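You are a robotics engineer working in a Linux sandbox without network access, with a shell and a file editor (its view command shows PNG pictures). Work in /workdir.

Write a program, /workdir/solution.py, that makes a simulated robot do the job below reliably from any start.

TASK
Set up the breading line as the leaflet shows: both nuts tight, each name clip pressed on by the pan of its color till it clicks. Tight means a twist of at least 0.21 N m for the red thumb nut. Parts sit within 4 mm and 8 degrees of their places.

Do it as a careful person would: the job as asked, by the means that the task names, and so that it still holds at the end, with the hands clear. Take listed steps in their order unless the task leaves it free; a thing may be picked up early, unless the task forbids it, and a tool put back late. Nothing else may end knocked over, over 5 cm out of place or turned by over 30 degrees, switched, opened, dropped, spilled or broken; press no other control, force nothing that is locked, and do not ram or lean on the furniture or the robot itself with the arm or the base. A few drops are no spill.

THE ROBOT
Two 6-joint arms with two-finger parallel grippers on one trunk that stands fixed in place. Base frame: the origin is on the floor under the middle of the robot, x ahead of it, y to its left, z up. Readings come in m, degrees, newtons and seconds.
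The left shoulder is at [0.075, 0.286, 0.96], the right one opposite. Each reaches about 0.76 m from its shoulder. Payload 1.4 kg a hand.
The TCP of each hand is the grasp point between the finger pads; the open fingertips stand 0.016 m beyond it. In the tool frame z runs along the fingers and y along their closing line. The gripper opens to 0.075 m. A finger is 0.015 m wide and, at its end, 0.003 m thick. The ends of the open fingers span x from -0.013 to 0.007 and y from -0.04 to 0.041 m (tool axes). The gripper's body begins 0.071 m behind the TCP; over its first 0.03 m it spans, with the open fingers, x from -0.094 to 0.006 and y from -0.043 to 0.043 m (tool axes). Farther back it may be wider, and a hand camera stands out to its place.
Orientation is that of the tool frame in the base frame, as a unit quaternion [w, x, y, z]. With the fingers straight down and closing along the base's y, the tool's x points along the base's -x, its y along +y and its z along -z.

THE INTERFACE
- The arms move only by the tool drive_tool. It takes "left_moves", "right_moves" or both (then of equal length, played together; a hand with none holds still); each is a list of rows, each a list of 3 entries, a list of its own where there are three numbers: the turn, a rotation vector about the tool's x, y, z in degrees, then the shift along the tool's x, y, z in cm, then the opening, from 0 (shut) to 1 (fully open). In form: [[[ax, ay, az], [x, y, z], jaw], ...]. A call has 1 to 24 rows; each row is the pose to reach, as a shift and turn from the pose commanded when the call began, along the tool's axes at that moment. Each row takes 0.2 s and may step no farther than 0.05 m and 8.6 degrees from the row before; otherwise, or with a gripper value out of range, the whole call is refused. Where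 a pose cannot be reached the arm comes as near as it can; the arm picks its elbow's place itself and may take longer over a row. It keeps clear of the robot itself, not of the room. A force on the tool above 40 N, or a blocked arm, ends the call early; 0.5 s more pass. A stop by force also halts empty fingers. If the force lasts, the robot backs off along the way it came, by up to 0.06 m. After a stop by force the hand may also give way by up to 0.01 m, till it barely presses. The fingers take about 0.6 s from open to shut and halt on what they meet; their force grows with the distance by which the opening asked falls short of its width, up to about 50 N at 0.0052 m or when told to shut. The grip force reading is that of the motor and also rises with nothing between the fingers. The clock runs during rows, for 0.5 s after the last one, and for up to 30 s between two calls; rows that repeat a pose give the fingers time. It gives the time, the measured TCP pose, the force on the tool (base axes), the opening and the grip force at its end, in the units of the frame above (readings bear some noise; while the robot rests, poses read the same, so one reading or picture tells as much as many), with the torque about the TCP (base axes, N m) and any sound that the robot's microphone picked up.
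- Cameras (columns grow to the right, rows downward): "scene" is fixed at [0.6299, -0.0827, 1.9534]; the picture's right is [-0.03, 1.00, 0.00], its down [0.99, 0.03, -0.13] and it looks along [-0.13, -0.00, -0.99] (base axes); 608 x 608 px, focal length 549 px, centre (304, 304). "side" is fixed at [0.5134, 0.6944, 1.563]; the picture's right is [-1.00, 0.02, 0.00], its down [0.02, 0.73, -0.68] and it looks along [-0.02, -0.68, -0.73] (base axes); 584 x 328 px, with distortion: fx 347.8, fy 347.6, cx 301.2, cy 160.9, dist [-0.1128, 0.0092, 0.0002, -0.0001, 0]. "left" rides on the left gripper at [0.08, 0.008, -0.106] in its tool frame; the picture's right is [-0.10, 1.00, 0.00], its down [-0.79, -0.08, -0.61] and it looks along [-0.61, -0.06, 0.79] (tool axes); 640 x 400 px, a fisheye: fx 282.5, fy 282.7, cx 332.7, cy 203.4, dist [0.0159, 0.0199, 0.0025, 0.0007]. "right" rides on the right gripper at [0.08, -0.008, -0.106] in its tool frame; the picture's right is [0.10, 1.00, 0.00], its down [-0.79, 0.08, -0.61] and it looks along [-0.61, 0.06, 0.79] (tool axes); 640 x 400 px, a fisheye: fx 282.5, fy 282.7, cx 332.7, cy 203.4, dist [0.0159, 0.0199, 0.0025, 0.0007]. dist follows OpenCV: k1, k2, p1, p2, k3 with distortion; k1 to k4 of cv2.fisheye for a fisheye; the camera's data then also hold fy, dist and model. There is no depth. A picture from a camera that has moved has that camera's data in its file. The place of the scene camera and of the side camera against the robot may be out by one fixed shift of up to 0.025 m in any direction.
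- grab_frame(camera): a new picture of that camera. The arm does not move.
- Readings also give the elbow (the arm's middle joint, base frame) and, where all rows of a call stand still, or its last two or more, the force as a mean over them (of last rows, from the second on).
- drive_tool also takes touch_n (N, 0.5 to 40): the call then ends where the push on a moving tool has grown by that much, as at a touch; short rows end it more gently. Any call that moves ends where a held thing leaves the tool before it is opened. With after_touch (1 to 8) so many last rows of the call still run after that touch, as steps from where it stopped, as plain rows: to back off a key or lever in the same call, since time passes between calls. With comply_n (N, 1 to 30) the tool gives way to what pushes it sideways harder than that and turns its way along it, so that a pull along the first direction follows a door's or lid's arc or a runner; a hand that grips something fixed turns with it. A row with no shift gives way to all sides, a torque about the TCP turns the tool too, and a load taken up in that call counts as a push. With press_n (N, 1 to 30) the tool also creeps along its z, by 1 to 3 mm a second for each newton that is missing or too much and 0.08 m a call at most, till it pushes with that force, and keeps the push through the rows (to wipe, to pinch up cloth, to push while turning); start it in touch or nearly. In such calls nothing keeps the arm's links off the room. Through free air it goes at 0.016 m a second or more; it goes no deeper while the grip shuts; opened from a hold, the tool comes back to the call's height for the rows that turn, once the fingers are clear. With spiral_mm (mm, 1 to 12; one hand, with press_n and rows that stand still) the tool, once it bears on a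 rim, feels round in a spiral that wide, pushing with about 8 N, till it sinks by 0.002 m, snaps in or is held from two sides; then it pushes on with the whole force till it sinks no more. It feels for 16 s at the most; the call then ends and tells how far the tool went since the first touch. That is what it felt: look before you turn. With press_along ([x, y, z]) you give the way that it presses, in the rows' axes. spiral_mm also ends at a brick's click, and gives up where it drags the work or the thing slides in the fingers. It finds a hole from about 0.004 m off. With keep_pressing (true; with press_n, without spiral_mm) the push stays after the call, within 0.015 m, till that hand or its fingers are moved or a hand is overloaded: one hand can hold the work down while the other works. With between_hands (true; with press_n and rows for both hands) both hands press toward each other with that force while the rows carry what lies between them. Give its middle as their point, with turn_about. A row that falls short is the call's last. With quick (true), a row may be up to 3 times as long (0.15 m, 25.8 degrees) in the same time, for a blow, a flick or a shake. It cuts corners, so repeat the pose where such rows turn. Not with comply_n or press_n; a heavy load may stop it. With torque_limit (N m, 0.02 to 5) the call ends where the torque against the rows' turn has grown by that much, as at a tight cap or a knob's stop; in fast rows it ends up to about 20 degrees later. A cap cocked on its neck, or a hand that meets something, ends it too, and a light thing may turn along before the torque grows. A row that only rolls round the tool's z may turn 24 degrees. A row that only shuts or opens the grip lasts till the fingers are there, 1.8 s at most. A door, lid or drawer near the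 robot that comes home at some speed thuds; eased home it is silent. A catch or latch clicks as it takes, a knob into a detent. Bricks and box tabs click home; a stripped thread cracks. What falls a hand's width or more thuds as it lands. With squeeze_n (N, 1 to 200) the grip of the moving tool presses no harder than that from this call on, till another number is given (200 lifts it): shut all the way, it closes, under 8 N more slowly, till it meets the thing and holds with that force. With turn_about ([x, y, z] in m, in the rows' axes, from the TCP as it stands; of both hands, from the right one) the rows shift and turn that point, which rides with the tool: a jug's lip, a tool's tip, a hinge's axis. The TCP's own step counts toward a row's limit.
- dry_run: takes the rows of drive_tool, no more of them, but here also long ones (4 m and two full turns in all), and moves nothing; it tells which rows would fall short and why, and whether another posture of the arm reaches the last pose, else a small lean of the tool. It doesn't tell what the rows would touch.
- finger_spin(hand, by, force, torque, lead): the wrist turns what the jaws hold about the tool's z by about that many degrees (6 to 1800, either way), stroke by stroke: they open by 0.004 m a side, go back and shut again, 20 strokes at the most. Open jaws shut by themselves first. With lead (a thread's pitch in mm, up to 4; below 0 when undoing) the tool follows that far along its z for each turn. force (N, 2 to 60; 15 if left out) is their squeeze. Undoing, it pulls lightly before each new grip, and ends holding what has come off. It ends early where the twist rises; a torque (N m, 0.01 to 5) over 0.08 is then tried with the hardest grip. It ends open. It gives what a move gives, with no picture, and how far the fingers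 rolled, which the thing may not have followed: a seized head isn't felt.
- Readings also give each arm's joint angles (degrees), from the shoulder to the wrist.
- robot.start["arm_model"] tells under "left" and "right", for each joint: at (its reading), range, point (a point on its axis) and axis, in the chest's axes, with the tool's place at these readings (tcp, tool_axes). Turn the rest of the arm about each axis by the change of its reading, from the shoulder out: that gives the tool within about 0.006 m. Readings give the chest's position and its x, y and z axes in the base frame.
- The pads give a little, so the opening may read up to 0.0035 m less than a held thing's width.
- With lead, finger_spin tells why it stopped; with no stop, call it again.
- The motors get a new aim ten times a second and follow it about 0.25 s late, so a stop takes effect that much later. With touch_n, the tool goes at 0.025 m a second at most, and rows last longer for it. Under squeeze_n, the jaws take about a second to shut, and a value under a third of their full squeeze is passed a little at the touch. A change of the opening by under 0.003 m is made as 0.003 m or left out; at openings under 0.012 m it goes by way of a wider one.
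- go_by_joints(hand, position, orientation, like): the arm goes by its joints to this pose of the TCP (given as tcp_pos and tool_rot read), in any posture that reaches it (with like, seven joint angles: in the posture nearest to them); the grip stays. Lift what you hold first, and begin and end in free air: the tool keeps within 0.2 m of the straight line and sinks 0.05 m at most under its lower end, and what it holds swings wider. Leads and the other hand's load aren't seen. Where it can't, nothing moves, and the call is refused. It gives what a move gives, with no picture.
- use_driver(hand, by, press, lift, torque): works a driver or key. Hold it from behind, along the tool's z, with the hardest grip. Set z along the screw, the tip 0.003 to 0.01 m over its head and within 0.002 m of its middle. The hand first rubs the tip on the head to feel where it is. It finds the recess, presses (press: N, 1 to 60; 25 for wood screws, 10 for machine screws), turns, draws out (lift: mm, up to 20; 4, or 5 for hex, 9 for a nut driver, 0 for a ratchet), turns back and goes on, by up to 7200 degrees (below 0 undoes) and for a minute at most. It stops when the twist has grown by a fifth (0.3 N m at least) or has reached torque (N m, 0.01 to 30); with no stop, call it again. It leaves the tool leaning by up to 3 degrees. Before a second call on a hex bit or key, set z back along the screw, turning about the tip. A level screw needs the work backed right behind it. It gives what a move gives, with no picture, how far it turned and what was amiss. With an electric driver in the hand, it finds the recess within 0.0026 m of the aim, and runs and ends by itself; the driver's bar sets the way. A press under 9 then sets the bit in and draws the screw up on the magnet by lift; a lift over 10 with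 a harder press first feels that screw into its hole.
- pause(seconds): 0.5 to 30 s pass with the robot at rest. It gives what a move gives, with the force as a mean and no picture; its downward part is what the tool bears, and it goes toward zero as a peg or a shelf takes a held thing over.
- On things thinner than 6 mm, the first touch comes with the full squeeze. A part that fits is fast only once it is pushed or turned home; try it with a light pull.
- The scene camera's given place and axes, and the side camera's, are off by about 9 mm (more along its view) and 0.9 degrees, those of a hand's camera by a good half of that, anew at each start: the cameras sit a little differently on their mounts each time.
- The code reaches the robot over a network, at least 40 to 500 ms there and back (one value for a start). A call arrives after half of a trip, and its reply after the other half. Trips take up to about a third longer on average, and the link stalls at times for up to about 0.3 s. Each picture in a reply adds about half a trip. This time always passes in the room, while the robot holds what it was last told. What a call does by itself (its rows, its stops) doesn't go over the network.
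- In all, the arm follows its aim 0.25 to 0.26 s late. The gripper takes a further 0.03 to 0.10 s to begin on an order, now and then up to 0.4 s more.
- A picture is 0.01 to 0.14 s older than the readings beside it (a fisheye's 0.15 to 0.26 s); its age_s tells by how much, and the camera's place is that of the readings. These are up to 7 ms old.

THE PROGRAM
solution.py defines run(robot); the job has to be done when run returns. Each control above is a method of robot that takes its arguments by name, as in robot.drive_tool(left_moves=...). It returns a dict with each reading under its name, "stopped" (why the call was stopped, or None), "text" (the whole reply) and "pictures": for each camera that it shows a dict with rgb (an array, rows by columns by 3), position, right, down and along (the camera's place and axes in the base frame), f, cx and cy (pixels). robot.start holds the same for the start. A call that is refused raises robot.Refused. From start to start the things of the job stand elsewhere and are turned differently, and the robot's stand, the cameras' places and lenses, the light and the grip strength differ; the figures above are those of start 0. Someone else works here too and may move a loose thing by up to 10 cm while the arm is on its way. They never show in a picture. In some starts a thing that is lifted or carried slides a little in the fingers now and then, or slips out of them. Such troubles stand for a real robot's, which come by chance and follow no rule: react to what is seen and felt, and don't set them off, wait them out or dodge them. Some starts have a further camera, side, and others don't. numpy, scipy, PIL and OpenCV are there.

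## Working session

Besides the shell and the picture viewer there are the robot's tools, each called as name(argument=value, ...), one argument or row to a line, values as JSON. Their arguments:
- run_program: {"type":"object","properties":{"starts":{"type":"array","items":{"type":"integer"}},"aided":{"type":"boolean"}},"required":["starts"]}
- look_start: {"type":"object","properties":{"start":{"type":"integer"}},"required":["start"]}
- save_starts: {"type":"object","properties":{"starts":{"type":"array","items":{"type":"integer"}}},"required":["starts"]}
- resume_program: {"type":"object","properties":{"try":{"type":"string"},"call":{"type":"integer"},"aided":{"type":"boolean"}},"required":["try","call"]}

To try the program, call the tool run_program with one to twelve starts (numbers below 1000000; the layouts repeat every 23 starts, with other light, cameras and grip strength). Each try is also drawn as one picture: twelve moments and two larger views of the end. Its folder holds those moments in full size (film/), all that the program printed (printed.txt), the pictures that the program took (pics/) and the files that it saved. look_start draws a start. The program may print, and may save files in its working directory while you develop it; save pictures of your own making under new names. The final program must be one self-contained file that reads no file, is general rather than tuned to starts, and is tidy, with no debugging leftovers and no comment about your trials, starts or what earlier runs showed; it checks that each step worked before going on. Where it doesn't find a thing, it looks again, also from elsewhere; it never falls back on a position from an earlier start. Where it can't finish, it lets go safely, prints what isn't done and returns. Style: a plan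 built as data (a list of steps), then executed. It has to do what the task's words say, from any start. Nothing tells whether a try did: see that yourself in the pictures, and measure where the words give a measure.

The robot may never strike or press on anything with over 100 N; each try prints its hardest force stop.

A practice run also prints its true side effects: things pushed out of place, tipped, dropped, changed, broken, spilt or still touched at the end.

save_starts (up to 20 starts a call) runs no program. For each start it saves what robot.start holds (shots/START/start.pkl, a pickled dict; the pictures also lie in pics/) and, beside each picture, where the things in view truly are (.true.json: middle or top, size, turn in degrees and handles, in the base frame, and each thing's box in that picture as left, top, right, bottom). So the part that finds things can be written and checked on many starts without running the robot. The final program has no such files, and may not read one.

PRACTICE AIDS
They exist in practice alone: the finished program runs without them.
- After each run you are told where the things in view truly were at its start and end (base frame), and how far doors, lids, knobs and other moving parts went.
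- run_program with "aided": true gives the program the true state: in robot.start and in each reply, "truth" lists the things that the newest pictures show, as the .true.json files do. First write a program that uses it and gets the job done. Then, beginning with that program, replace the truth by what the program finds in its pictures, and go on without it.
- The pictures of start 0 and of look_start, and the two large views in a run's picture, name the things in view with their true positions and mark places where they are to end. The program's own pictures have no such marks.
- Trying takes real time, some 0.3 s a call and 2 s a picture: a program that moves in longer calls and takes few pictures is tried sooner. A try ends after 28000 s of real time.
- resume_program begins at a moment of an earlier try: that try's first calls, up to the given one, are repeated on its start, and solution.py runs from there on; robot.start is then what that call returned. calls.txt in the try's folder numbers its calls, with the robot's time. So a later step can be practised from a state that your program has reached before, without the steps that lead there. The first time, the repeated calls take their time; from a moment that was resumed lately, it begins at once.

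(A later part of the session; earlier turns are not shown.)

```bash
cd /workdir && wc -l src/*.py && cat src/a_geo.py src/g_parts.py
```

```text
   92 src/a_geo.py
   98 src/b_shapes.py
   54 src/c_kin.py
  213 src/d_view.py
   49 src/e_gripper.py
  230 src/f_arm.py
  134 src/g_parts.py
   97 src/h_find.py
  165 src/i_world.py
   59 src/j_terrain.py
  255 src/k_choose.py
  293 src/l_handle.py
  214 src/m_plan.py
 1953 total
"""Sets up the breading line as its leaflet shows, with two soft arms and their cameras."""
import collections
import copy
import functools
import itertools

import cv2
import numpy as np
from scipy.linalg import block_diag
from scipy.spatial.transform import Rotation

MM = 0.001
DEG = np.pi / 180
TABLE = 0.74
EX, EY, EZ = np.eye(3)


# ---------------------------------------------------------------- geometry

def turn(vector):
    """The rotation matrix of a rotation vector in radians."""
    return cv2.Rodrigues(np.asarray(vector, float))[0]


def turn_vector(matrix):
    return Rotation.from_matrix(matrix).as_rotvec()


def rot_x(degrees):
    return turn(EX * degrees * DEG)


def rot_y(degrees):
    return turn(EY * degrees * DEG)


def rot_z(degrees):
    return turn(EZ * degrees * DEG)


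def pose(position=(0, 0, 0), rotation=np.eye(3)):
    matrix = np.eye(4)
    matrix[:3, :3], matrix[:3, 3] = rotation, position
    return matrix


def flat_pose(x, y, yaw, z=TABLE):
    return pose((x, y, z), rot_z(yaw))


def inverse(matrix):
    return pose(-matrix[:3, :3].T @ matrix[:3, 3], matrix[:3, :3].T)


def apply(matrix, points):
    return np.asarray(points, float) @ matrix[:3, :3].T + matrix[:3, 3]


def nudge(matrix, step):
    """The pose shifted by step[:3] and turned about its own origin by step[3:], in outer axes."""
    return pose(matrix[:3, 3] + step[:3], turn(step[3:]) @ matrix[:3, :3])


def raised(matrix, height):
    return pose(matrix[:3, 3] + EZ * height, matrix[:3, :3])


def gap(target, start):
    """The step that nudges start onto target."""
    return np.r_[target[:3, 3] - start[:3, 3], turn_vector(target[:3, :3] @ start[:3, :3].T)]


def yaw_of(matrix):
    return np.arctan2(matrix[1, 0], matrix[0, 0]) / DEG


def tilt_of(matrix):
    return np.arccos(np.clip(matrix[2, 2], -1, 1)) / DEG


def wrap(degrees, period=360):
    return (degrees + period / 2) % period - period / 2


def length(vector):
    return np.linalg.norm(vector, axis=-1)


def unit(vector):
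    return vector / (length(vector)[..., None] + 1e-12)


# ---------------------------------------------------------------- the parts (mm, from the middle of the foot)

DECK, FLOOR = 58, 5
WINDOWS = (-105, 0, 105)
STUD_X, STUD_Y, STUD_TOP = 110, 98, 76
RIB_Y, RIB_TOP = -98, 63.5
CUP_HOLE = (187.5, 30)


def frame_shape():
    deck = (DECK - 2.6, DECK)
    cuts = [-165] + [x + side * 45.6 for x in WINDOWS for side in (-1, 1)] + [220]
    boxes = [(-165, 220, -115, -73.5, *deck), (-165, 220, 73.5, 118, *deck), (-165, 220, -115, 118, 2.3, FLOOR)]
    boxes += [(x0, x1, -74, 74, *deck) for x0, x1 in zip(cuts[::2], cuts[1::2])]
    boxes += [(x, x + 2.7, -115, 118, 3, DECK - 1) for x in (-165, 217.3)]
    boxes += [(x - 15, x + 15, RIB_Y - 3.75, RIB_Y + 3.75, DECK - 1, RIB_TOP) for x in WINDOWS]
    studs = [(x, STUD_Y, 3.7, DECK, STUD_TOP) for x in (-STUD_X, STUD_X)]
    return Shape(boxes, studs, [ring(*CUP_HOLE, DECK, 21)], spacing=4)


def guard_shape():
    holes = [ring(x, 0, 5, 4.8, 12) for x in (-STUD_X, STUD_X)]
    return Shape([(-140, 140, -15.5, 19.5, 0, 5), (-85, 85, 4.3, 8.3, 1, 75)], lines=holes, spacing=3)


def pan_shape():
    rims = [[(x * 50.5, y * 78, z) for x, y in ((-1, -1), (1, -1), (1, 1), (-1, 1), (-1, -1))] for z in (48, 50)]
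    blocks = [(-38.5, 38.5, -66, 66, 0, 2)]
    for side in (-1, 1):
        for inner, outer, z in ((0, 8, (48, 50)), (-1, 1, (25, 48)), (-5, -3.5, (0, 25))):
            blocks += [(*sorted((side * (42.5 + inner), side * (42.5 + outer))), -70 - outer, 70 + outer, *z),
                       (-42.5 - outer, 42.5 + outer, *sorted((side * (70 + inner), side * (70 + outer))), *z)]
    return Shape(lines=rims + rounded(42.5, 70, 50, 8) + rounded(39.2, 66.6, 0, 8), blocks=blocks, spacing=3)


def grid_shape(bars, half):
    boxes = [(x - half, x + half, -60, 60, 9, 12) for x in np.linspace(half - 33.3, 33.3 - half, bars)]
    for side in (-1, 1):
        boxes += [(-33, 33, side * 52 - 2, side * 52 + 2, 4, 9), (-2, 2, *sorted((side * 36, side * 57.5)), 9, 42)]
    return Shape(boxes, spacing=3)


def bridge_shape():
    return Shape([(-16.5, 16.5, -60, 60, 10.5, 13.5), (-16.5, -14, -60, 60, 0, 12.5),
                  (14, 16.5, -60, 60, 0, 12.5), (-2, 2, -20, 20, 12.5, 30)])


def leaflet_shape():
    sheet = [[(x * 210, y * 134, y * 265) for x, y in ((-1, 0), (1, 0), (1, 1), (-1, 1), (-1, 0))]]
    return Shape(lines=sheet, blocks=[(-210, 210, 27 * k + 27, 195, 0, 53 * k + 53) for k in range(5)], spacing=6)


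PINCH = pose((0, 0, -0.009))
PITCHES = (-25, -12, 0, 10, 20, 28, 35, 41, 46, 50, 54, 59, 65, 72)
# Fingers that shut askew on a part turn it their way; that takes one which is out of square reach.
TWISTS = (0, -15, 15, -30, 30)


def hand_pose(point, heading, pitch):
    """The tool's pose when its fingertips pinch at a point, close level and lean toward a heading."""
    return pose(point, rot_z(heading) @ rot_y(-pitch) @ FINGERS_DOWN) @ PINCH


class Kind:
    """What alike parts share.
    face: the rectangle (x0, x1, y0, y1) and the height that show from above.
    period: the turn in degrees that leaves the part the same, 0 for a round one.
    holds: where the fingers may pinch it (x, y, z), the heading along its faces there, its width, a cost.
    wobble: by how many degrees it may sit askew between the pads."""

    def __init__(self, shape, face, period, holds, squeeze=200, wobble=1.5):
        self.shape, self.period, self.squeeze, self.wobble = shape, period, squeeze, wobble
        self.outline, self.face_height = np.reshape(face[:4], (2, 2)) * MM, face[4] * MM
        self.footprint = np.array(list(itertools.product(*np.linspace(*self.outline.T, 13).T, [0])))
        self.turns = np.array([pose(rotation=rot_z(angle)) for angle in range(0, 360, period or 15)])
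        ways = [([hand_pose(np.multiply(point, MM), heading + flip + twist, pitch) for twist in TWISTS],
                 width * MM, cost + (pitch / 40) ** 2 + max(0, pitch - 50) / 4)
                for *point, heading, width, cost in holds for flip in (0, 180) for pitch in PITCHES]
        self.approaches, self.widths, self.costs = map(np.array, zip(*ways))
        self.grasps, self.pitches = self.approaches[:, 0], np.resize(PITCHES, len(ways))
        turned = (self.turns[:, None] @ self.grasps).reshape(len(self.turns), -1, 16)
        self.twins = np.array([length(rows[:, None] - turned[0]).argmin(1) for rows in turned])

    def turned_round(self, at):
        """The pose at which the part has the same outline, but faces the other way."""
        middle = pose((*self.outline.mean(1), 0))
        return at @ middle @ pose(rotation=rot_z(180)) @ inverse(middle)

    def alike(self, at, other):
        """Whether the part's outline is much the same at two poses."""
        askew = abs(wrap(yaw_of(at) - yaw_of(other), 180)) if self.period else 0
        return length(gap(at, other)[:3]) < 0.008 and askew < 6

    def kinship(self, grasp):
        """From 0 to 1, how much each grasp is like this one."""
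        apart = self.grasps - self.grasps[grasp]
        return np.exp(-(length(apart[:, :3, 3]) / 0.04) ** 2 - (apart[:, :3, :3] ** 2).sum((1, 2)))

    def any_turn(self, costs):
        """Costs by grasp, where each of the turns that leave the part the same will do."""
        return costs[..., self.twins].min(-2)


FRAME = Kind(frame_shape(), (-165, 220, -115, 120, DECK), 360,
             [(x, y, DECK - 2, 90, 14, abs(x - 27) / 50) for x in (-52.5, 52.5) for y in (-52, -35, 35, 52)]
             + [(x, y, DECK - 2, 0, width, 0.5) for x in (-80, -20, 22, 80, 128) for y, width in ((-94.25, 41.5), (95.75, 44.5))])
GUARD = Kind(guard_shape(), (-140, 140, -15.5, 19.5, 5), 360,
             [(x, 6.25, 62, 0, 3.5, abs(x) / 60) for x in range(-60, 61, 20)], wobble=0.7)
NUT = Kind(Shape(posts=[(0, 0, 13.8, 4.7, 16), (0, 0, 9.4, 0, 4.7)], lines=[ring(0, 0, 16, 4.4, 12)]), (-14, 14, -14, 14, 14), 0,
           [(0, 0, 11.5, heading, 28, 0) for heading in range(0, 180, 15)])
PAN = Kind(pan_shape(), (-50.5, 50.5, -78, 78, 50), 180,
           [(x, y, 48, 90, 8, abs(y) / 50) for x in (-46.5, 46.5) for y in (-48, -24, 0, 24, 48)]
           + [(x, y, 48, 0, 8, 0.8 + abs(x) / 50) for x in (-22, 0, 22) for y in (-74, 74)], wobble=3)
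TABS = [(0, y, 34, heading, width, cost) for y in (-46, 46) for heading, width, cost in ((90, 4, 0), (0, 21.5, 1))]
SIFTER = Kind(grid_shape(9, 2.5), (-33, 33, -60, 60, 12), 180, TABS)
DRAINER = Kind(grid_shape(5, 1.7), (-33, 33, -60, 60, 12), 180, TABS)
BRIDGE = Kind(bridge_shape(), (-16.5, 16.5, -60, 60, 12), 180, [(0, 0, 25, 90, 4, 0), (0, 0, 25, 0, 40, 1.5)])
CLIP = Kind(Shape([(-26, 26, -10, 10, 0, 14)]), (-26, 26, -10, 10, 12), 180,
            [(0, 0, 11.5, 0, 20, 0), (0, 0, 11.5, 90, 52, 0.5)])
CUP = Kind(Shape(posts=[(0, 0, 19.5, 0, 85)], lines=[ring(0, 0, 85, 17.5)], spacing=3), (-20, 20, -20, 20, 85), 0,
           [(0, 0, 70, heading, 39, 0) for heading in range(0, 180, 15)], 25)
LEAFLET = leaflet_shape()

# Colours against the table's, as logarithms: brightness, red over green, green over blue.
STEEL, WHITE, YELLOW, ORANGE = (0.55, 0, 0), (0.7, 0.02, 0.04), (0.3, 0.18, 0.9), (0.3, 0.5, 0.4)
RED, GREEN, BLUE, PURPLE = (0.05, 0.72, 0.08), (0.14, -0.4, 0.35), (-0.13, -0.33, -0.37), (-0.07, 0.2, -0.3)

PARTS = [("frame", FRAME, STEEL), ("white pan", PAN, WHITE), ("yellow pan", PAN, YELLOW),
         ("orange pan", PAN, ORANGE), ("guard", GUARD, STEEL), ("sifting grid", SIFTER, BLUE),
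         ("draining grid", DRAINER, PURPLE), ("bridge 1", BRIDGE, GREEN), ("bridge 2", BRIDGE, GREEN),
         ("nut 1", NUT, RED), ("nut 2", NUT, RED), ("egg clip", CLIP, YELLOW), ("crumbs clip", CLIP, ORANGE),
         ("starch clip", CLIP, WHITE), ("cup", CUP, STEEL)]
```

```bash
cd /workdir && cat src/i_world.py
```

```text
# ---------------------------------------------------------------- what is where

SURVEYED = spread(3, 0.3, 0.2, 2)
RESTING = spread(0.25, 0.05, 0.03, 0.12)
SLIPPING = spread(0.1, 0.4, 0.3, 0.2)
SEEN, WELL_SEEN, IN_VIEW = 0.3, 0.55, 12


class Part(Body):
    def __init__(self, name, kind, colour):
        super().__init__(name, kind.shape, None, SURVEYED)
        self.kind, self.colour = kind, colour
        self.holder = self.in_hand = self.seat = self.taken_from = None
        self.tight, self.moves, self.twists, self.slips = False, 0, [], []
        self.mishaps = {hand: np.zeros(len(kind.grasps)) for hand in SIDE}
        if kind is not FRAME:
            self.cov[6:, 6:] = np.diag((0.5 * MM / np.abs(kind.shape.bounds).max(0)) ** 2)

    def loosen(self, slide, pivot):
        """Sets the doubt about a held part to how far it may have slid and pivoted between the pads."""
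        tool = self.pose @ inverse(self.in_hand)
        lever = self.pose[:3, 3] - (tool @ inverse(PINCH))[:3, 3]
        axes, wobble = tool[:3, :3].T, self.kind.wobble
        ways = np.block([[axes, 0 * axes], [np.cross(axes, lever), axes]])
        ways *= np.r_[np.array([slide, 0.4, slide]) * MM, np.array([wobble, pivot, wobble]) * DEG][:, None]
        self.doubt(ways.T @ ways)

    @property
    def missing(self):
        """Whether the last picture had the part's place in view, and did not show it there."""
        return self.seen > IN_VIEW and self.agreement < SEEN

    def confirm(self, in_view=False):
        if self.missing or in_view and self.seen <= IN_VIEW:
            raise Trouble(f"the {self.name} is not where it was expected")


class World:
    """The parts' poses, kept up to date from the scene camera and the hands' cameras."""

    def __init__(self, robot):
        self.robot = robot
        self.parts = {name: Part(name, kind, colour) for name, kind, colour in PARTS}
        self.frame = self.parts["frame"]
        self.scene_camera = self.leaflet = self.table = None
        self.troubled = False
        self.arms = [Arm(robot, hand) for hand in SIDE]

    def seated(self):
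        return [part for part in self.parts.values() if part.seat]

    def loose(self):
        """The parts that stand on the table, but for the frame."""
        return [part for part in self.parts.values() if not part.carrier and part is not self.frame]

    def things(self, without=None):
        things = [(part.shape, part.pose) for part in self.parts.values() if part is not without and not part.holder]
        return things + [(LEAFLET, self.leaflet @ pose((0, -0.04, 0)))]

    def terrain(self, without=None):
        return Terrain(self.things(without))

    def floor_room(self, poses, part, frames=()):
        """How far a part at each of the poses would be from other things, and from the frame at further poses."""
        free = np.ones(TERRAIN_SIZE, np.uint8)
        for shape, at in self.things(without=part) + [(FRAME.shape, at) for at in frames]:
            paint(free, apply(at, shape.points), 0)
        cells = cells_of(placed(poses, part.kind.footprint))
        return cv2.distanceTransform(free, cv2.DIST_L2, 3)[cells[..., 0], cells[..., 1]].min(-1) * MM

    def overhang(self, poses, part):
        """How far a part at each of the poses would stand out beyond where the table is known to be."""
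        points = placed(poses, part.kind.footprint)[..., :2]
        return np.maximum(self.table[0] - points, points - self.table[1]).max((-1, -2))

    def outline_table(self):
        """The table is known to lie under the parts and between them."""
        points = np.vstack([apply(part.pose, part.kind.footprint) for part in self.parts.values()])
        self.table = np.array([points.min(0), points.max(0)])[:, :2]

    def move_frame(self, to):
        shift = to @ inverse(self.frame.pose)
        for part in self.parts.values():
            if part is self.frame or part.carrier == "frame":
                part.pose = shift @ part.pose

    def scene_view(self):
        return View(self.robot.grab_frame(camera="scene")["pictures"]["scene"])

    def survey(self):
        """Finds all parts in the scene camera's picture, and by their sizes that camera's height."""
        view = self.scene_view()
        self.frame.pose, _, camera = Chart(view, view.stated).find(FRAME, STEEL, [], TABLE, spread(0, 20, 0, 0))
        chart = Chart(view, camera)
        self.leaflet = chart.find_leaflet(self.frame.pose).pose
        self.find_loose(chart)
        for part in self.parts.values():
            part.doubt(spread(8, 0.2, 0.1, 2))
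        fit = Fit(view, camera, np.diag(spread(0, 6, 0.4, 0) ** 2), list(self.parts.values())).solve()
        self.scene_camera = fit.camera
        for part in self.parts.values():
            part.doubt(SURVEYED)
        self.frame.doubt(RESTING)
        self.outline_table()

    def find_loose(self, chart):
        others = [(LEAFLET, self.leaflet)] + [(part.shape, part.pose) for part in self.parts.values() if part not in self.loose()]
        for part in self.loose():
            found, part.mark, _ = chart.find(part.kind, part.colour, others)
            if part.kind is GUARD and part.pose is not None and found[:3, 0] @ part.pose[:3, 0] < 0:
                found = GUARD.turned_round(found)
            if part.pose is None or part.mark > 0.35 and not part.kind.alike(found, part.pose):
                part.pose = found
            part.doubt(SURVEYED)
            others.append((part.shape, part.pose))

    def survey_again(self):
        """Finds the frame and the loose parts anew, since any of them may have been moved."""
        view = self.scene_view()
        chart = Chart(view, self.scene_camera)
        frame, *riders = (Body(part.name, part.shape, part.pose, RESTING, part.carrier)
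                          for part in self.parts.values() if part not in self.loose())
        frame.doubt(spread(8, 0.2, 0.1, 4))
        Fit(view, self.scene_camera, np.zeros((6, 6)), [frame, *riders]).solve(True)
        self.move_frame(frame.pose if frame.agreement > SEEN else chart.find(FRAME, STEEL, [])[0])
        self.frame.doubt(SURVEYED)
        for part in self.parts.values():
            if part.carrier and not part.seat:
                part.doubt(spread(10, 0.3, 0.2, 5))
        self.find_loose(chart)

    def look(self, arm, target=None):
        """Updates the arm's true pose and the parts' from a picture of the hand's camera.
        With a target the fit searches widely, and for that part once more if it is not well seen."""
        view = arm.picture()
        mask_gripper(view, arm.mount, arm.opening)
        camera, cov, _ = arm.camera_belief()
        bodies = [part for part in self.parts.values() if part.holder in (None, arm)]
        for part in bodies:
            part.cov[:6, :6] += np.diag((SLIPPING if part.holder else RESTING) ** 2)
            if part.holder:
                part.move_to(camera @ inverse(arm.mount) @ part.in_hand)
        fit = Fit(view, camera, cov, bodies).solve(search=target is not None)
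        arm.learn_camera(fit.camera, fit.cov[:6, :6])
        if target and target is not self.frame and target.agreement < WELL_SEEN:
            self.look_closer(fit, target, target.pose)
        if arm.load:
            arm.load.in_hand = inverse(arm.tool) @ arm.load.pose
        return fit

    def look_closer(self, fit, part, start):
        """Searches a picture for one part, far around a pose. Tells whether that fits clearly better."""
        trial = copy.copy(part)
        trial.pose, trial.cov, trial.carrier = start, part.cov.copy(), None
        if part.holder:
            trial.loosen(4, 8)
        else:
            trial.doubt(spread(6, 3, 3, 6) if part.seat else spread(8, 0.3, 0.2, 8))
        Fit(fit.view, fit.camera, np.zeros((6, 6)), [trial], [body for body in fit.bodies if body is not part]).solve(True)
        better = trial.agreement > part.agreement + 0.08 and trial.seen > 0.6 * part.seen
        if better:
            vars(part).update(vars(trial), carrier=part.carrier)
        return better
```

```bash
cd /workdir && cat src/l_handle.py
```

```text
# ---------------------------------------------------------------- carrying parts

ROUGH = spread(3, 3, 3, 3)


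def cloud_of(arm):
    """The cloud of the hand with what it holds."""
    points, levels = hand_cloud(round(max(arm.opening, arm.jaw) / MM))
    if arm.load:
        held = apply(arm.load.in_hand, arm.load.shape.points[::2])
        points, levels = np.vstack([points, held]), np.r_[levels, np.zeros(len(held), int)]
    return points, levels


def height_to_clear(world, arm, tool, extra=5):
    """How far the hand has to be over a pose to be clear of everything there."""
    return max(0.0, -world.terrain().headroom(tool, cloud_of(arm), extra))


def rise(world, arm, more=0.005):
    """Lifts the hand gently out of what stands around it."""
    arm.line(raised(arm.tool, height_to_clear(world, arm, arm.tool) + more), STEADY)


def travel(world, arm, goal):
    """Goes to a true pose by the lowest way that is clear."""
    terrain, cloud, start = world.terrain(), cloud_of(arm), arm.tool
    for level in min(start[2, 3], goal[2, 3]) + np.arange(0, 0.25, 0.015):
        up, down = (arm.straight(end, raised(end, max(level - end[2, 3], 0))) for end in (start, goal))
        across = np.linspace(up[-1], down[-1], int(np.abs(up[-1] - down[-1]).max() / 1.5) + 2)
        if terrain.headroom(np.array([arm.tool_at(joints) for joints in across]), cloud, 4).min() > 0.012:
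            break
    arm.follow(np.vstack([up[1:], down[::-1]]), BRISK)


def park(world, arms):
    for arm in arms:
        if np.abs(arm.joints - PARKED).max() > 10:
            travel(world, arm, arm.tool_at(PARKED))


def hover_over(world, arm, part, grasp, opening):
    """Brings the open fingers to just over a part, guided by the hand's camera."""
    park(world, [other for other in world.arms if other is not arm])
    arm.jaw = min(opening, FULL_OPENING)
    height = height_to_clear(world, arm, part.pose @ grasp)
    travel(world, arm, raised(part.pose @ grasp, height + 0.022))
    world.look(arm, part)
    part.confirm(in_view=True)
    arm.settle(raised(part.pose @ grasp, height + 0.006), SNUG * 1.5)
    world.look(arm)
    part.confirm()
    arm.settle(raised(part.pose @ grasp, height + 0.006), SNUG * (2, 2, 3, 2, 2, 2))


def reach_for(world, arm, part, grasp, opening):
    """Brings the open fingers round a part."""
    hover_over(world, arm, part, grasp, opening)
    arm.settle(part.pose @ grasp, SNUG * 1.5)
    world.look(arm)
    part.confirm()
    arm.settle(part.pose @ grasp, SNUG * 1.2)


def shut_on(arm, part, width, squeeze=None):
    """Shuts the fingers, and makes sure that they hold something of the right width."""
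    arm.grip(0, squeeze_n=squeeze or part.kind.squeeze)
    if not max(width - 0.005, 0.001) < arm.opening < width + 0.004:
        raise Trouble(f"the fingers did not close on the {part.name}")


def pick(world, part, way):
    kind, arm = part.kind, way.arm
    reach_for(world, arm, part, kind.approaches[way.grasp, way.twist], kind.widths[way.grasp] + finger_room(TWISTS[way.twist]))
    shut_on(arm, part, kind.widths[way.grasp])
    arm.load, arm.empty_bias = part, arm.bias
    part.holder, part.carrier, part.seat = arm, "camera", None
    # Shut fingers centre the part and square it up; along the pads it stays as it was seen.
    off = gap(inverse(part.pose @ kind.approaches[way.grasp, way.twist]) @ arm.tool, np.eye(4))
    part.in_hand = inverse(kind.grasps[way.grasp] @ nudge(np.eye(4), off * (1, 0, 1, 0, 1, 0)))
    part.pose = arm.tool @ part.in_hand
    part.loosen(2 if way.twist else 0.6, 2)
    arm.settle(raised(arm.tool, 0.015), ROUGH * 1.5, tries=3)
    world.look(arm, part)
    part.confirm()


def best_goal(world, arm, goals, prices, room):
    """Of some poses for the part in hand, in any of its turns, the one that suits the arm best."""
    part = arm.load
    goals = goals[:, None] @ part.kind.turns
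    tools, terrain = goals @ inverse(part.in_hand), world.terrain()
    costs = np.minimum(reach_cost(arm, tools), 100) + prices[:, None]
    costs += np.minimum(clearance_cost(terrain, tools, arm.opening + room), 8)
    costs -= np.minimum(terrain.headroom(tools, hand_cloud(round((arm.opening + room) / MM))), 0) / MM
    best = np.unravel_index(costs.argmin(), costs.shape)
    if costs[best] > 50:
        raise Trouble(f"the {part.name} cannot be put down the way it is held")
    return goals[best]


def carry_over(world, arm, goal, height):
    """Brings the part in hand to safely more than a height over a pose, and looks."""
    part, tool = arm.load, goal @ inverse(arm.load.in_hand)
    travel(world, arm, raised(tool, max(height, height_to_clear(world, arm, tool)) + 0.015))
    part.cov[:6, :6] += np.diag((3 * SLIPPING) ** 2)
    world.look(arm, part)


def close_in(world, arm, goal, height, tolerance):
    """Brings the part in hand to a height over goal(), a pose that follows from what each picture shows."""
    def tool(over):
        return raised(goal(), over) @ inverse(arm.load.in_hand)

    for over in (height + 0.004, height, height, height):
        arm.settle(tool(over), tolerance * (1.5 if over > height else 1), tries=4)
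        world.look(arm)
        if length(gap(tool(height), arm.tool) / (tolerance * (1, 1, 2, 1, 1, 1))) < 1.2:
            break


def let_go(world, arm, room, resting):
    """Opens the fingers, lifts them clear, and looks for the part near where it should come to rest."""
    part = arm.load
    arm.relax()
    arm.grip(max(arm.opening + room + 0.002, 0.013))
    arm.load, arm.bias, part.holder, part.pose = None, arm.empty_bias, None, resting
    part.carrier = "frame" if resting[2, 3] > TABLE + 0.003 else None
    part.doubt(spread(2, 2, 1.5, 2.5) if part.seat else SURVEYED)
    rise(world, arm, 0.01)
    world.look(arm, part)


def set_down(world, arm, spots, prices):
    """Stands the part in hand on the table or the frame's deck, at the best of some spots."""
    part, spot = arm.load, best_goal(world, arm, spots, prices, RELEASE_ROOM)
    carry_over(world, arm, spot, 0.007)
    close_in(world, arm, lambda: spot, 0.007, ROUGH)
    arm.bear(arm.straight(arm.tool, spot @ inverse(part.in_hand))[1:])
    at = arm.tool @ part.in_hand
    let_go(world, arm, RELEASE_ROOM, flat_pose(*at[:2, 3], yaw_of(at), spot[2, 3]))
    part.confirm()


def misfit(world, part, seat):
    """How far a part is from its seat: a shift and a turn in the frame's axes."""
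    at = inverse(world.frame.pose) @ (part.holder.tool @ part.in_hand if part.holder else part.pose)
    miss = min((gap(at, seat.pose @ way) for way in part.kind.turns), key=lambda miss: length(miss[3:]))
    return miss * (1, 1, 1, 1, 1, part.kind.period > 0)


def held_fast(world, arm, seat):
    """Whether the part in hand stays put when it is pushed to either side."""
    joints, places = arm.joints, []
    for side in (-1, 1):
        arm.lean(joints, 3.5 * side * arm.tool[:3, 1] - 1.5 * EZ, 4)
        world.look(arm)
        places.append(misfit(world, arm.load, seat)[:2])
    arm.lean(joints, -1.5 * EZ, 3)
    return length(places[1] - places[0]) < 3 * MM


def feel_in(world, arm, seat, goal):
    """Lowers the part in hand, and slides it to and fro, ever wider, till it sinks into its seat.
    Tells whether it has: by its depth, and in a shallow seat also by its being held fast."""
    part, tool, learnt = arm.load, goal @ inverse(arm.load.in_hand), (arm.bias, arm.band)
    release = goal[2, 3] - (world.frame.pose @ seat.pose)[2, 3]
    middle, places, level, sunk = arm.joints_for(tool)[0], [], seat.entry, False
    arm.bear(arm.straight(arm.tool, raised(tool, seat.snug * (seat.entry - release - 0.003)))[1:])
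    for leg in range(2, 22):
        world.look(arm)
        *place, height = misfit(world, part, seat)[:3]
        places.append(place)
        if length(place) > 0.008 or part.missing:
            break
        if seat.entry - release > 0.008:
            sunk = height < release + 0.005
        elif height < level - 2.5 * MM or len(places) > 3 and np.ptp(places[-4:], axis=0).max() < 1.6 * MM:
            sunk, level, places = held_fast(world, arm, seat), height, []
        if sunk:
            break
        level = max(level, height)
        arm.slide(middle, rot_z(137.5 * leg) @ EX * 1.2 * MM * leg ** 0.5, 2)
    arm.bias, arm.band = learnt
    return sunk


def press_home(arm):
    """Pushes the clip in hand down ever harder. Tells whether it has clicked."""
    joints = arm.joints
    for push in (6, 10, 14, 18, 22, 26, 29, 32):
        arm.lean(joints, -push * EZ, 5)
        if clicked := "snap" in arm.heard or "click" in arm.heard:
            break
    arm.relax(9)
    return clicked


def insert(world, arm, seat):
    """Puts the part in hand on its seat and lets it go."""
    part, frame = arm.load, world.frame
    local = inverse(frame.pose) @ best_goal(world, arm, frame.pose @ seat.goals, seat.prices, seat.room)
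    hover = max(seat.entry + 0.004 - (local - seat.pose)[2, 3], 0.002)
    for _ in range(4):
        carry_over(world, arm, frame.pose @ local, hover)
        part.confirm()
        close_in(world, arm, lambda: frame.pose @ local, hover, seat.tolerance)
        part.confirm()
        frame.confirm()
        arm.heard = ""
        if feel_in(world, arm, seat, frame.pose @ local) and (seat.kind is not CLIP or press_home(arm)):
            turned = min(part.kind.turns, key=lambda way: length(gap(local, seat.pose @ way)[3:]))
            part.seat = seat
            return let_go(world, arm, seat.room, raised(frame.pose @ seat.pose @ turned, seat.thread))
        arm.relax()
        arm.line(raised(arm.tool, 0.012))
    raise Trouble(f"the {part.name} does not go onto its seat")


# ---------------------------------------------------------------- the frame and the nuts

THREAD_PITCH, TIGHT_TWIST = 1.2 * MM, 0.22


def tow_frame(world, tow):
    """Pinches a web of the frame's deck and draws the frame along, with no more force than it takes."""
    arm, frame = tow.arm, world.frame
    reach_for(world, arm, frame, FRAME.grasps[tow.grasp], FRAME.widths[tow.grasp] + FINGER_ROOM)
    shut_on(arm, frame, FRAME.widths[tow.grasp])
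    start, held = arm.tool, inverse(frame.pose) @ arm.tool
    point = (held @ inverse(PINCH))[:3, 3]
    way, total = unit(tow.shift), length(tow.shift)
    first, pull, trim, done = frame.pose, 8.0, np.zeros(6), 0.0
    while done < total - 0.004 and pull < 34:
        here, aim = (arm.joints_for(towed(first, point, way * far)[-1] @ held)[0] for far in (done, min(done + 0.012, total)))
        trim += 0.6 * (here - arm.joints)
        arm.lean(aim + trim, pull * way, 4)
        moved = (arm.tool @ inverse(PINCH) - start @ inverse(PINCH))[:3, 3] @ way - done
        done += moved
        pull += np.clip((0.009 - moved) / 0.005, -2, 1.5)
        world.move_frame(towed(first, point, way * done)[-1])
    arm.relax(9)
    arm.grip(FRAME.widths[tow.grasp] + FINGER_ROOM)
    for part in world.parts.values():
        if part is frame or part.carrier:
            part.doubt(spread(5, 0.2, 0.1, 4) if part is frame else SURVEYED)
    rise(world, arm, 0.04)
    world.look(arm, frame)
    frame.confirm()


def screw_down(world, nut):
    """Gives a nut some strokes down its stud. It is tight once the hardest grip has met enough twist thrice."""
    tools = world.frame.pose @ nut.seat.pose @ STROKES
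    costs, firsts, spans = stroke_costs(tool_costs(world.arms, world.terrain(nut), tools, STROKE_OPENING))
    for hand, pitch in nut.slips:
        costs[hand, pitch] += MISHAP_COST
    if costs.min() > 100 or len(nut.twists) > 80:
        raise Trouble(f"the {nut.name} cannot be turned tight")
    hand, pitch, first, span = np.unravel_index(costs.argmin(), costs.shape)
    arm, stroke = world.arms[hand], STROKES[pitch, firsts[first]:firsts[first] + spans[span] + 1][::-1]

    def find_height():
        height = np.clip(misfit(world, nut, nut.seat)[2], 0, nut.seat.thread)
        nut.pose = raised(world.frame.pose @ nut.seat.pose, height)
        nut.doubt(spread(0.3, 0.7, 0.2, 0))
        return height

    find_height()
    nut.slips.append((hand, pitch))
    hover_over(world, arm, nut, stroke[0], STROKE_OPENING)
    height, stalls = find_height(), 0
    arm.settle(nut.pose @ stroke[0], SNUG * 1.2)
    for count in range(14):
        shut_on(arm, nut, NUT.widths[0], 200 if height < 0.002 else 25)
        arm.bear(arm.joints_for(nut.pose @ stroke)[0][1:], -EZ * (height > 0.0055), STEADY)
        nut.twists.append(arm.reply[arm.hand + "_torque"][2])
        stalled = height < 0.002 and nut.twists[-1] - np.median(nut.twists[:12]) > TIGHT_TWIST
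        stalls += stalled
        arm.jaw = STROKE_OPENING
        arm.relax()
        nut.tight = stalls > 2
        if nut.tight or count > 7 and not stalled:
            break
        height = max(height - THREAD_PITCH * spans[span] * 6 / 360, 0)
        nut.pose = raised(world.frame.pose @ nut.seat.pose, height)
        arm.follow(arm.joints_for(nut.pose @ stroke[::-1])[0][1:], STEADY)
    nut.slips.pop()
    nut.doubt(spread(0.3, 1, 0.2, 0))
    rise(world, arm)
    world.look(arm)
```

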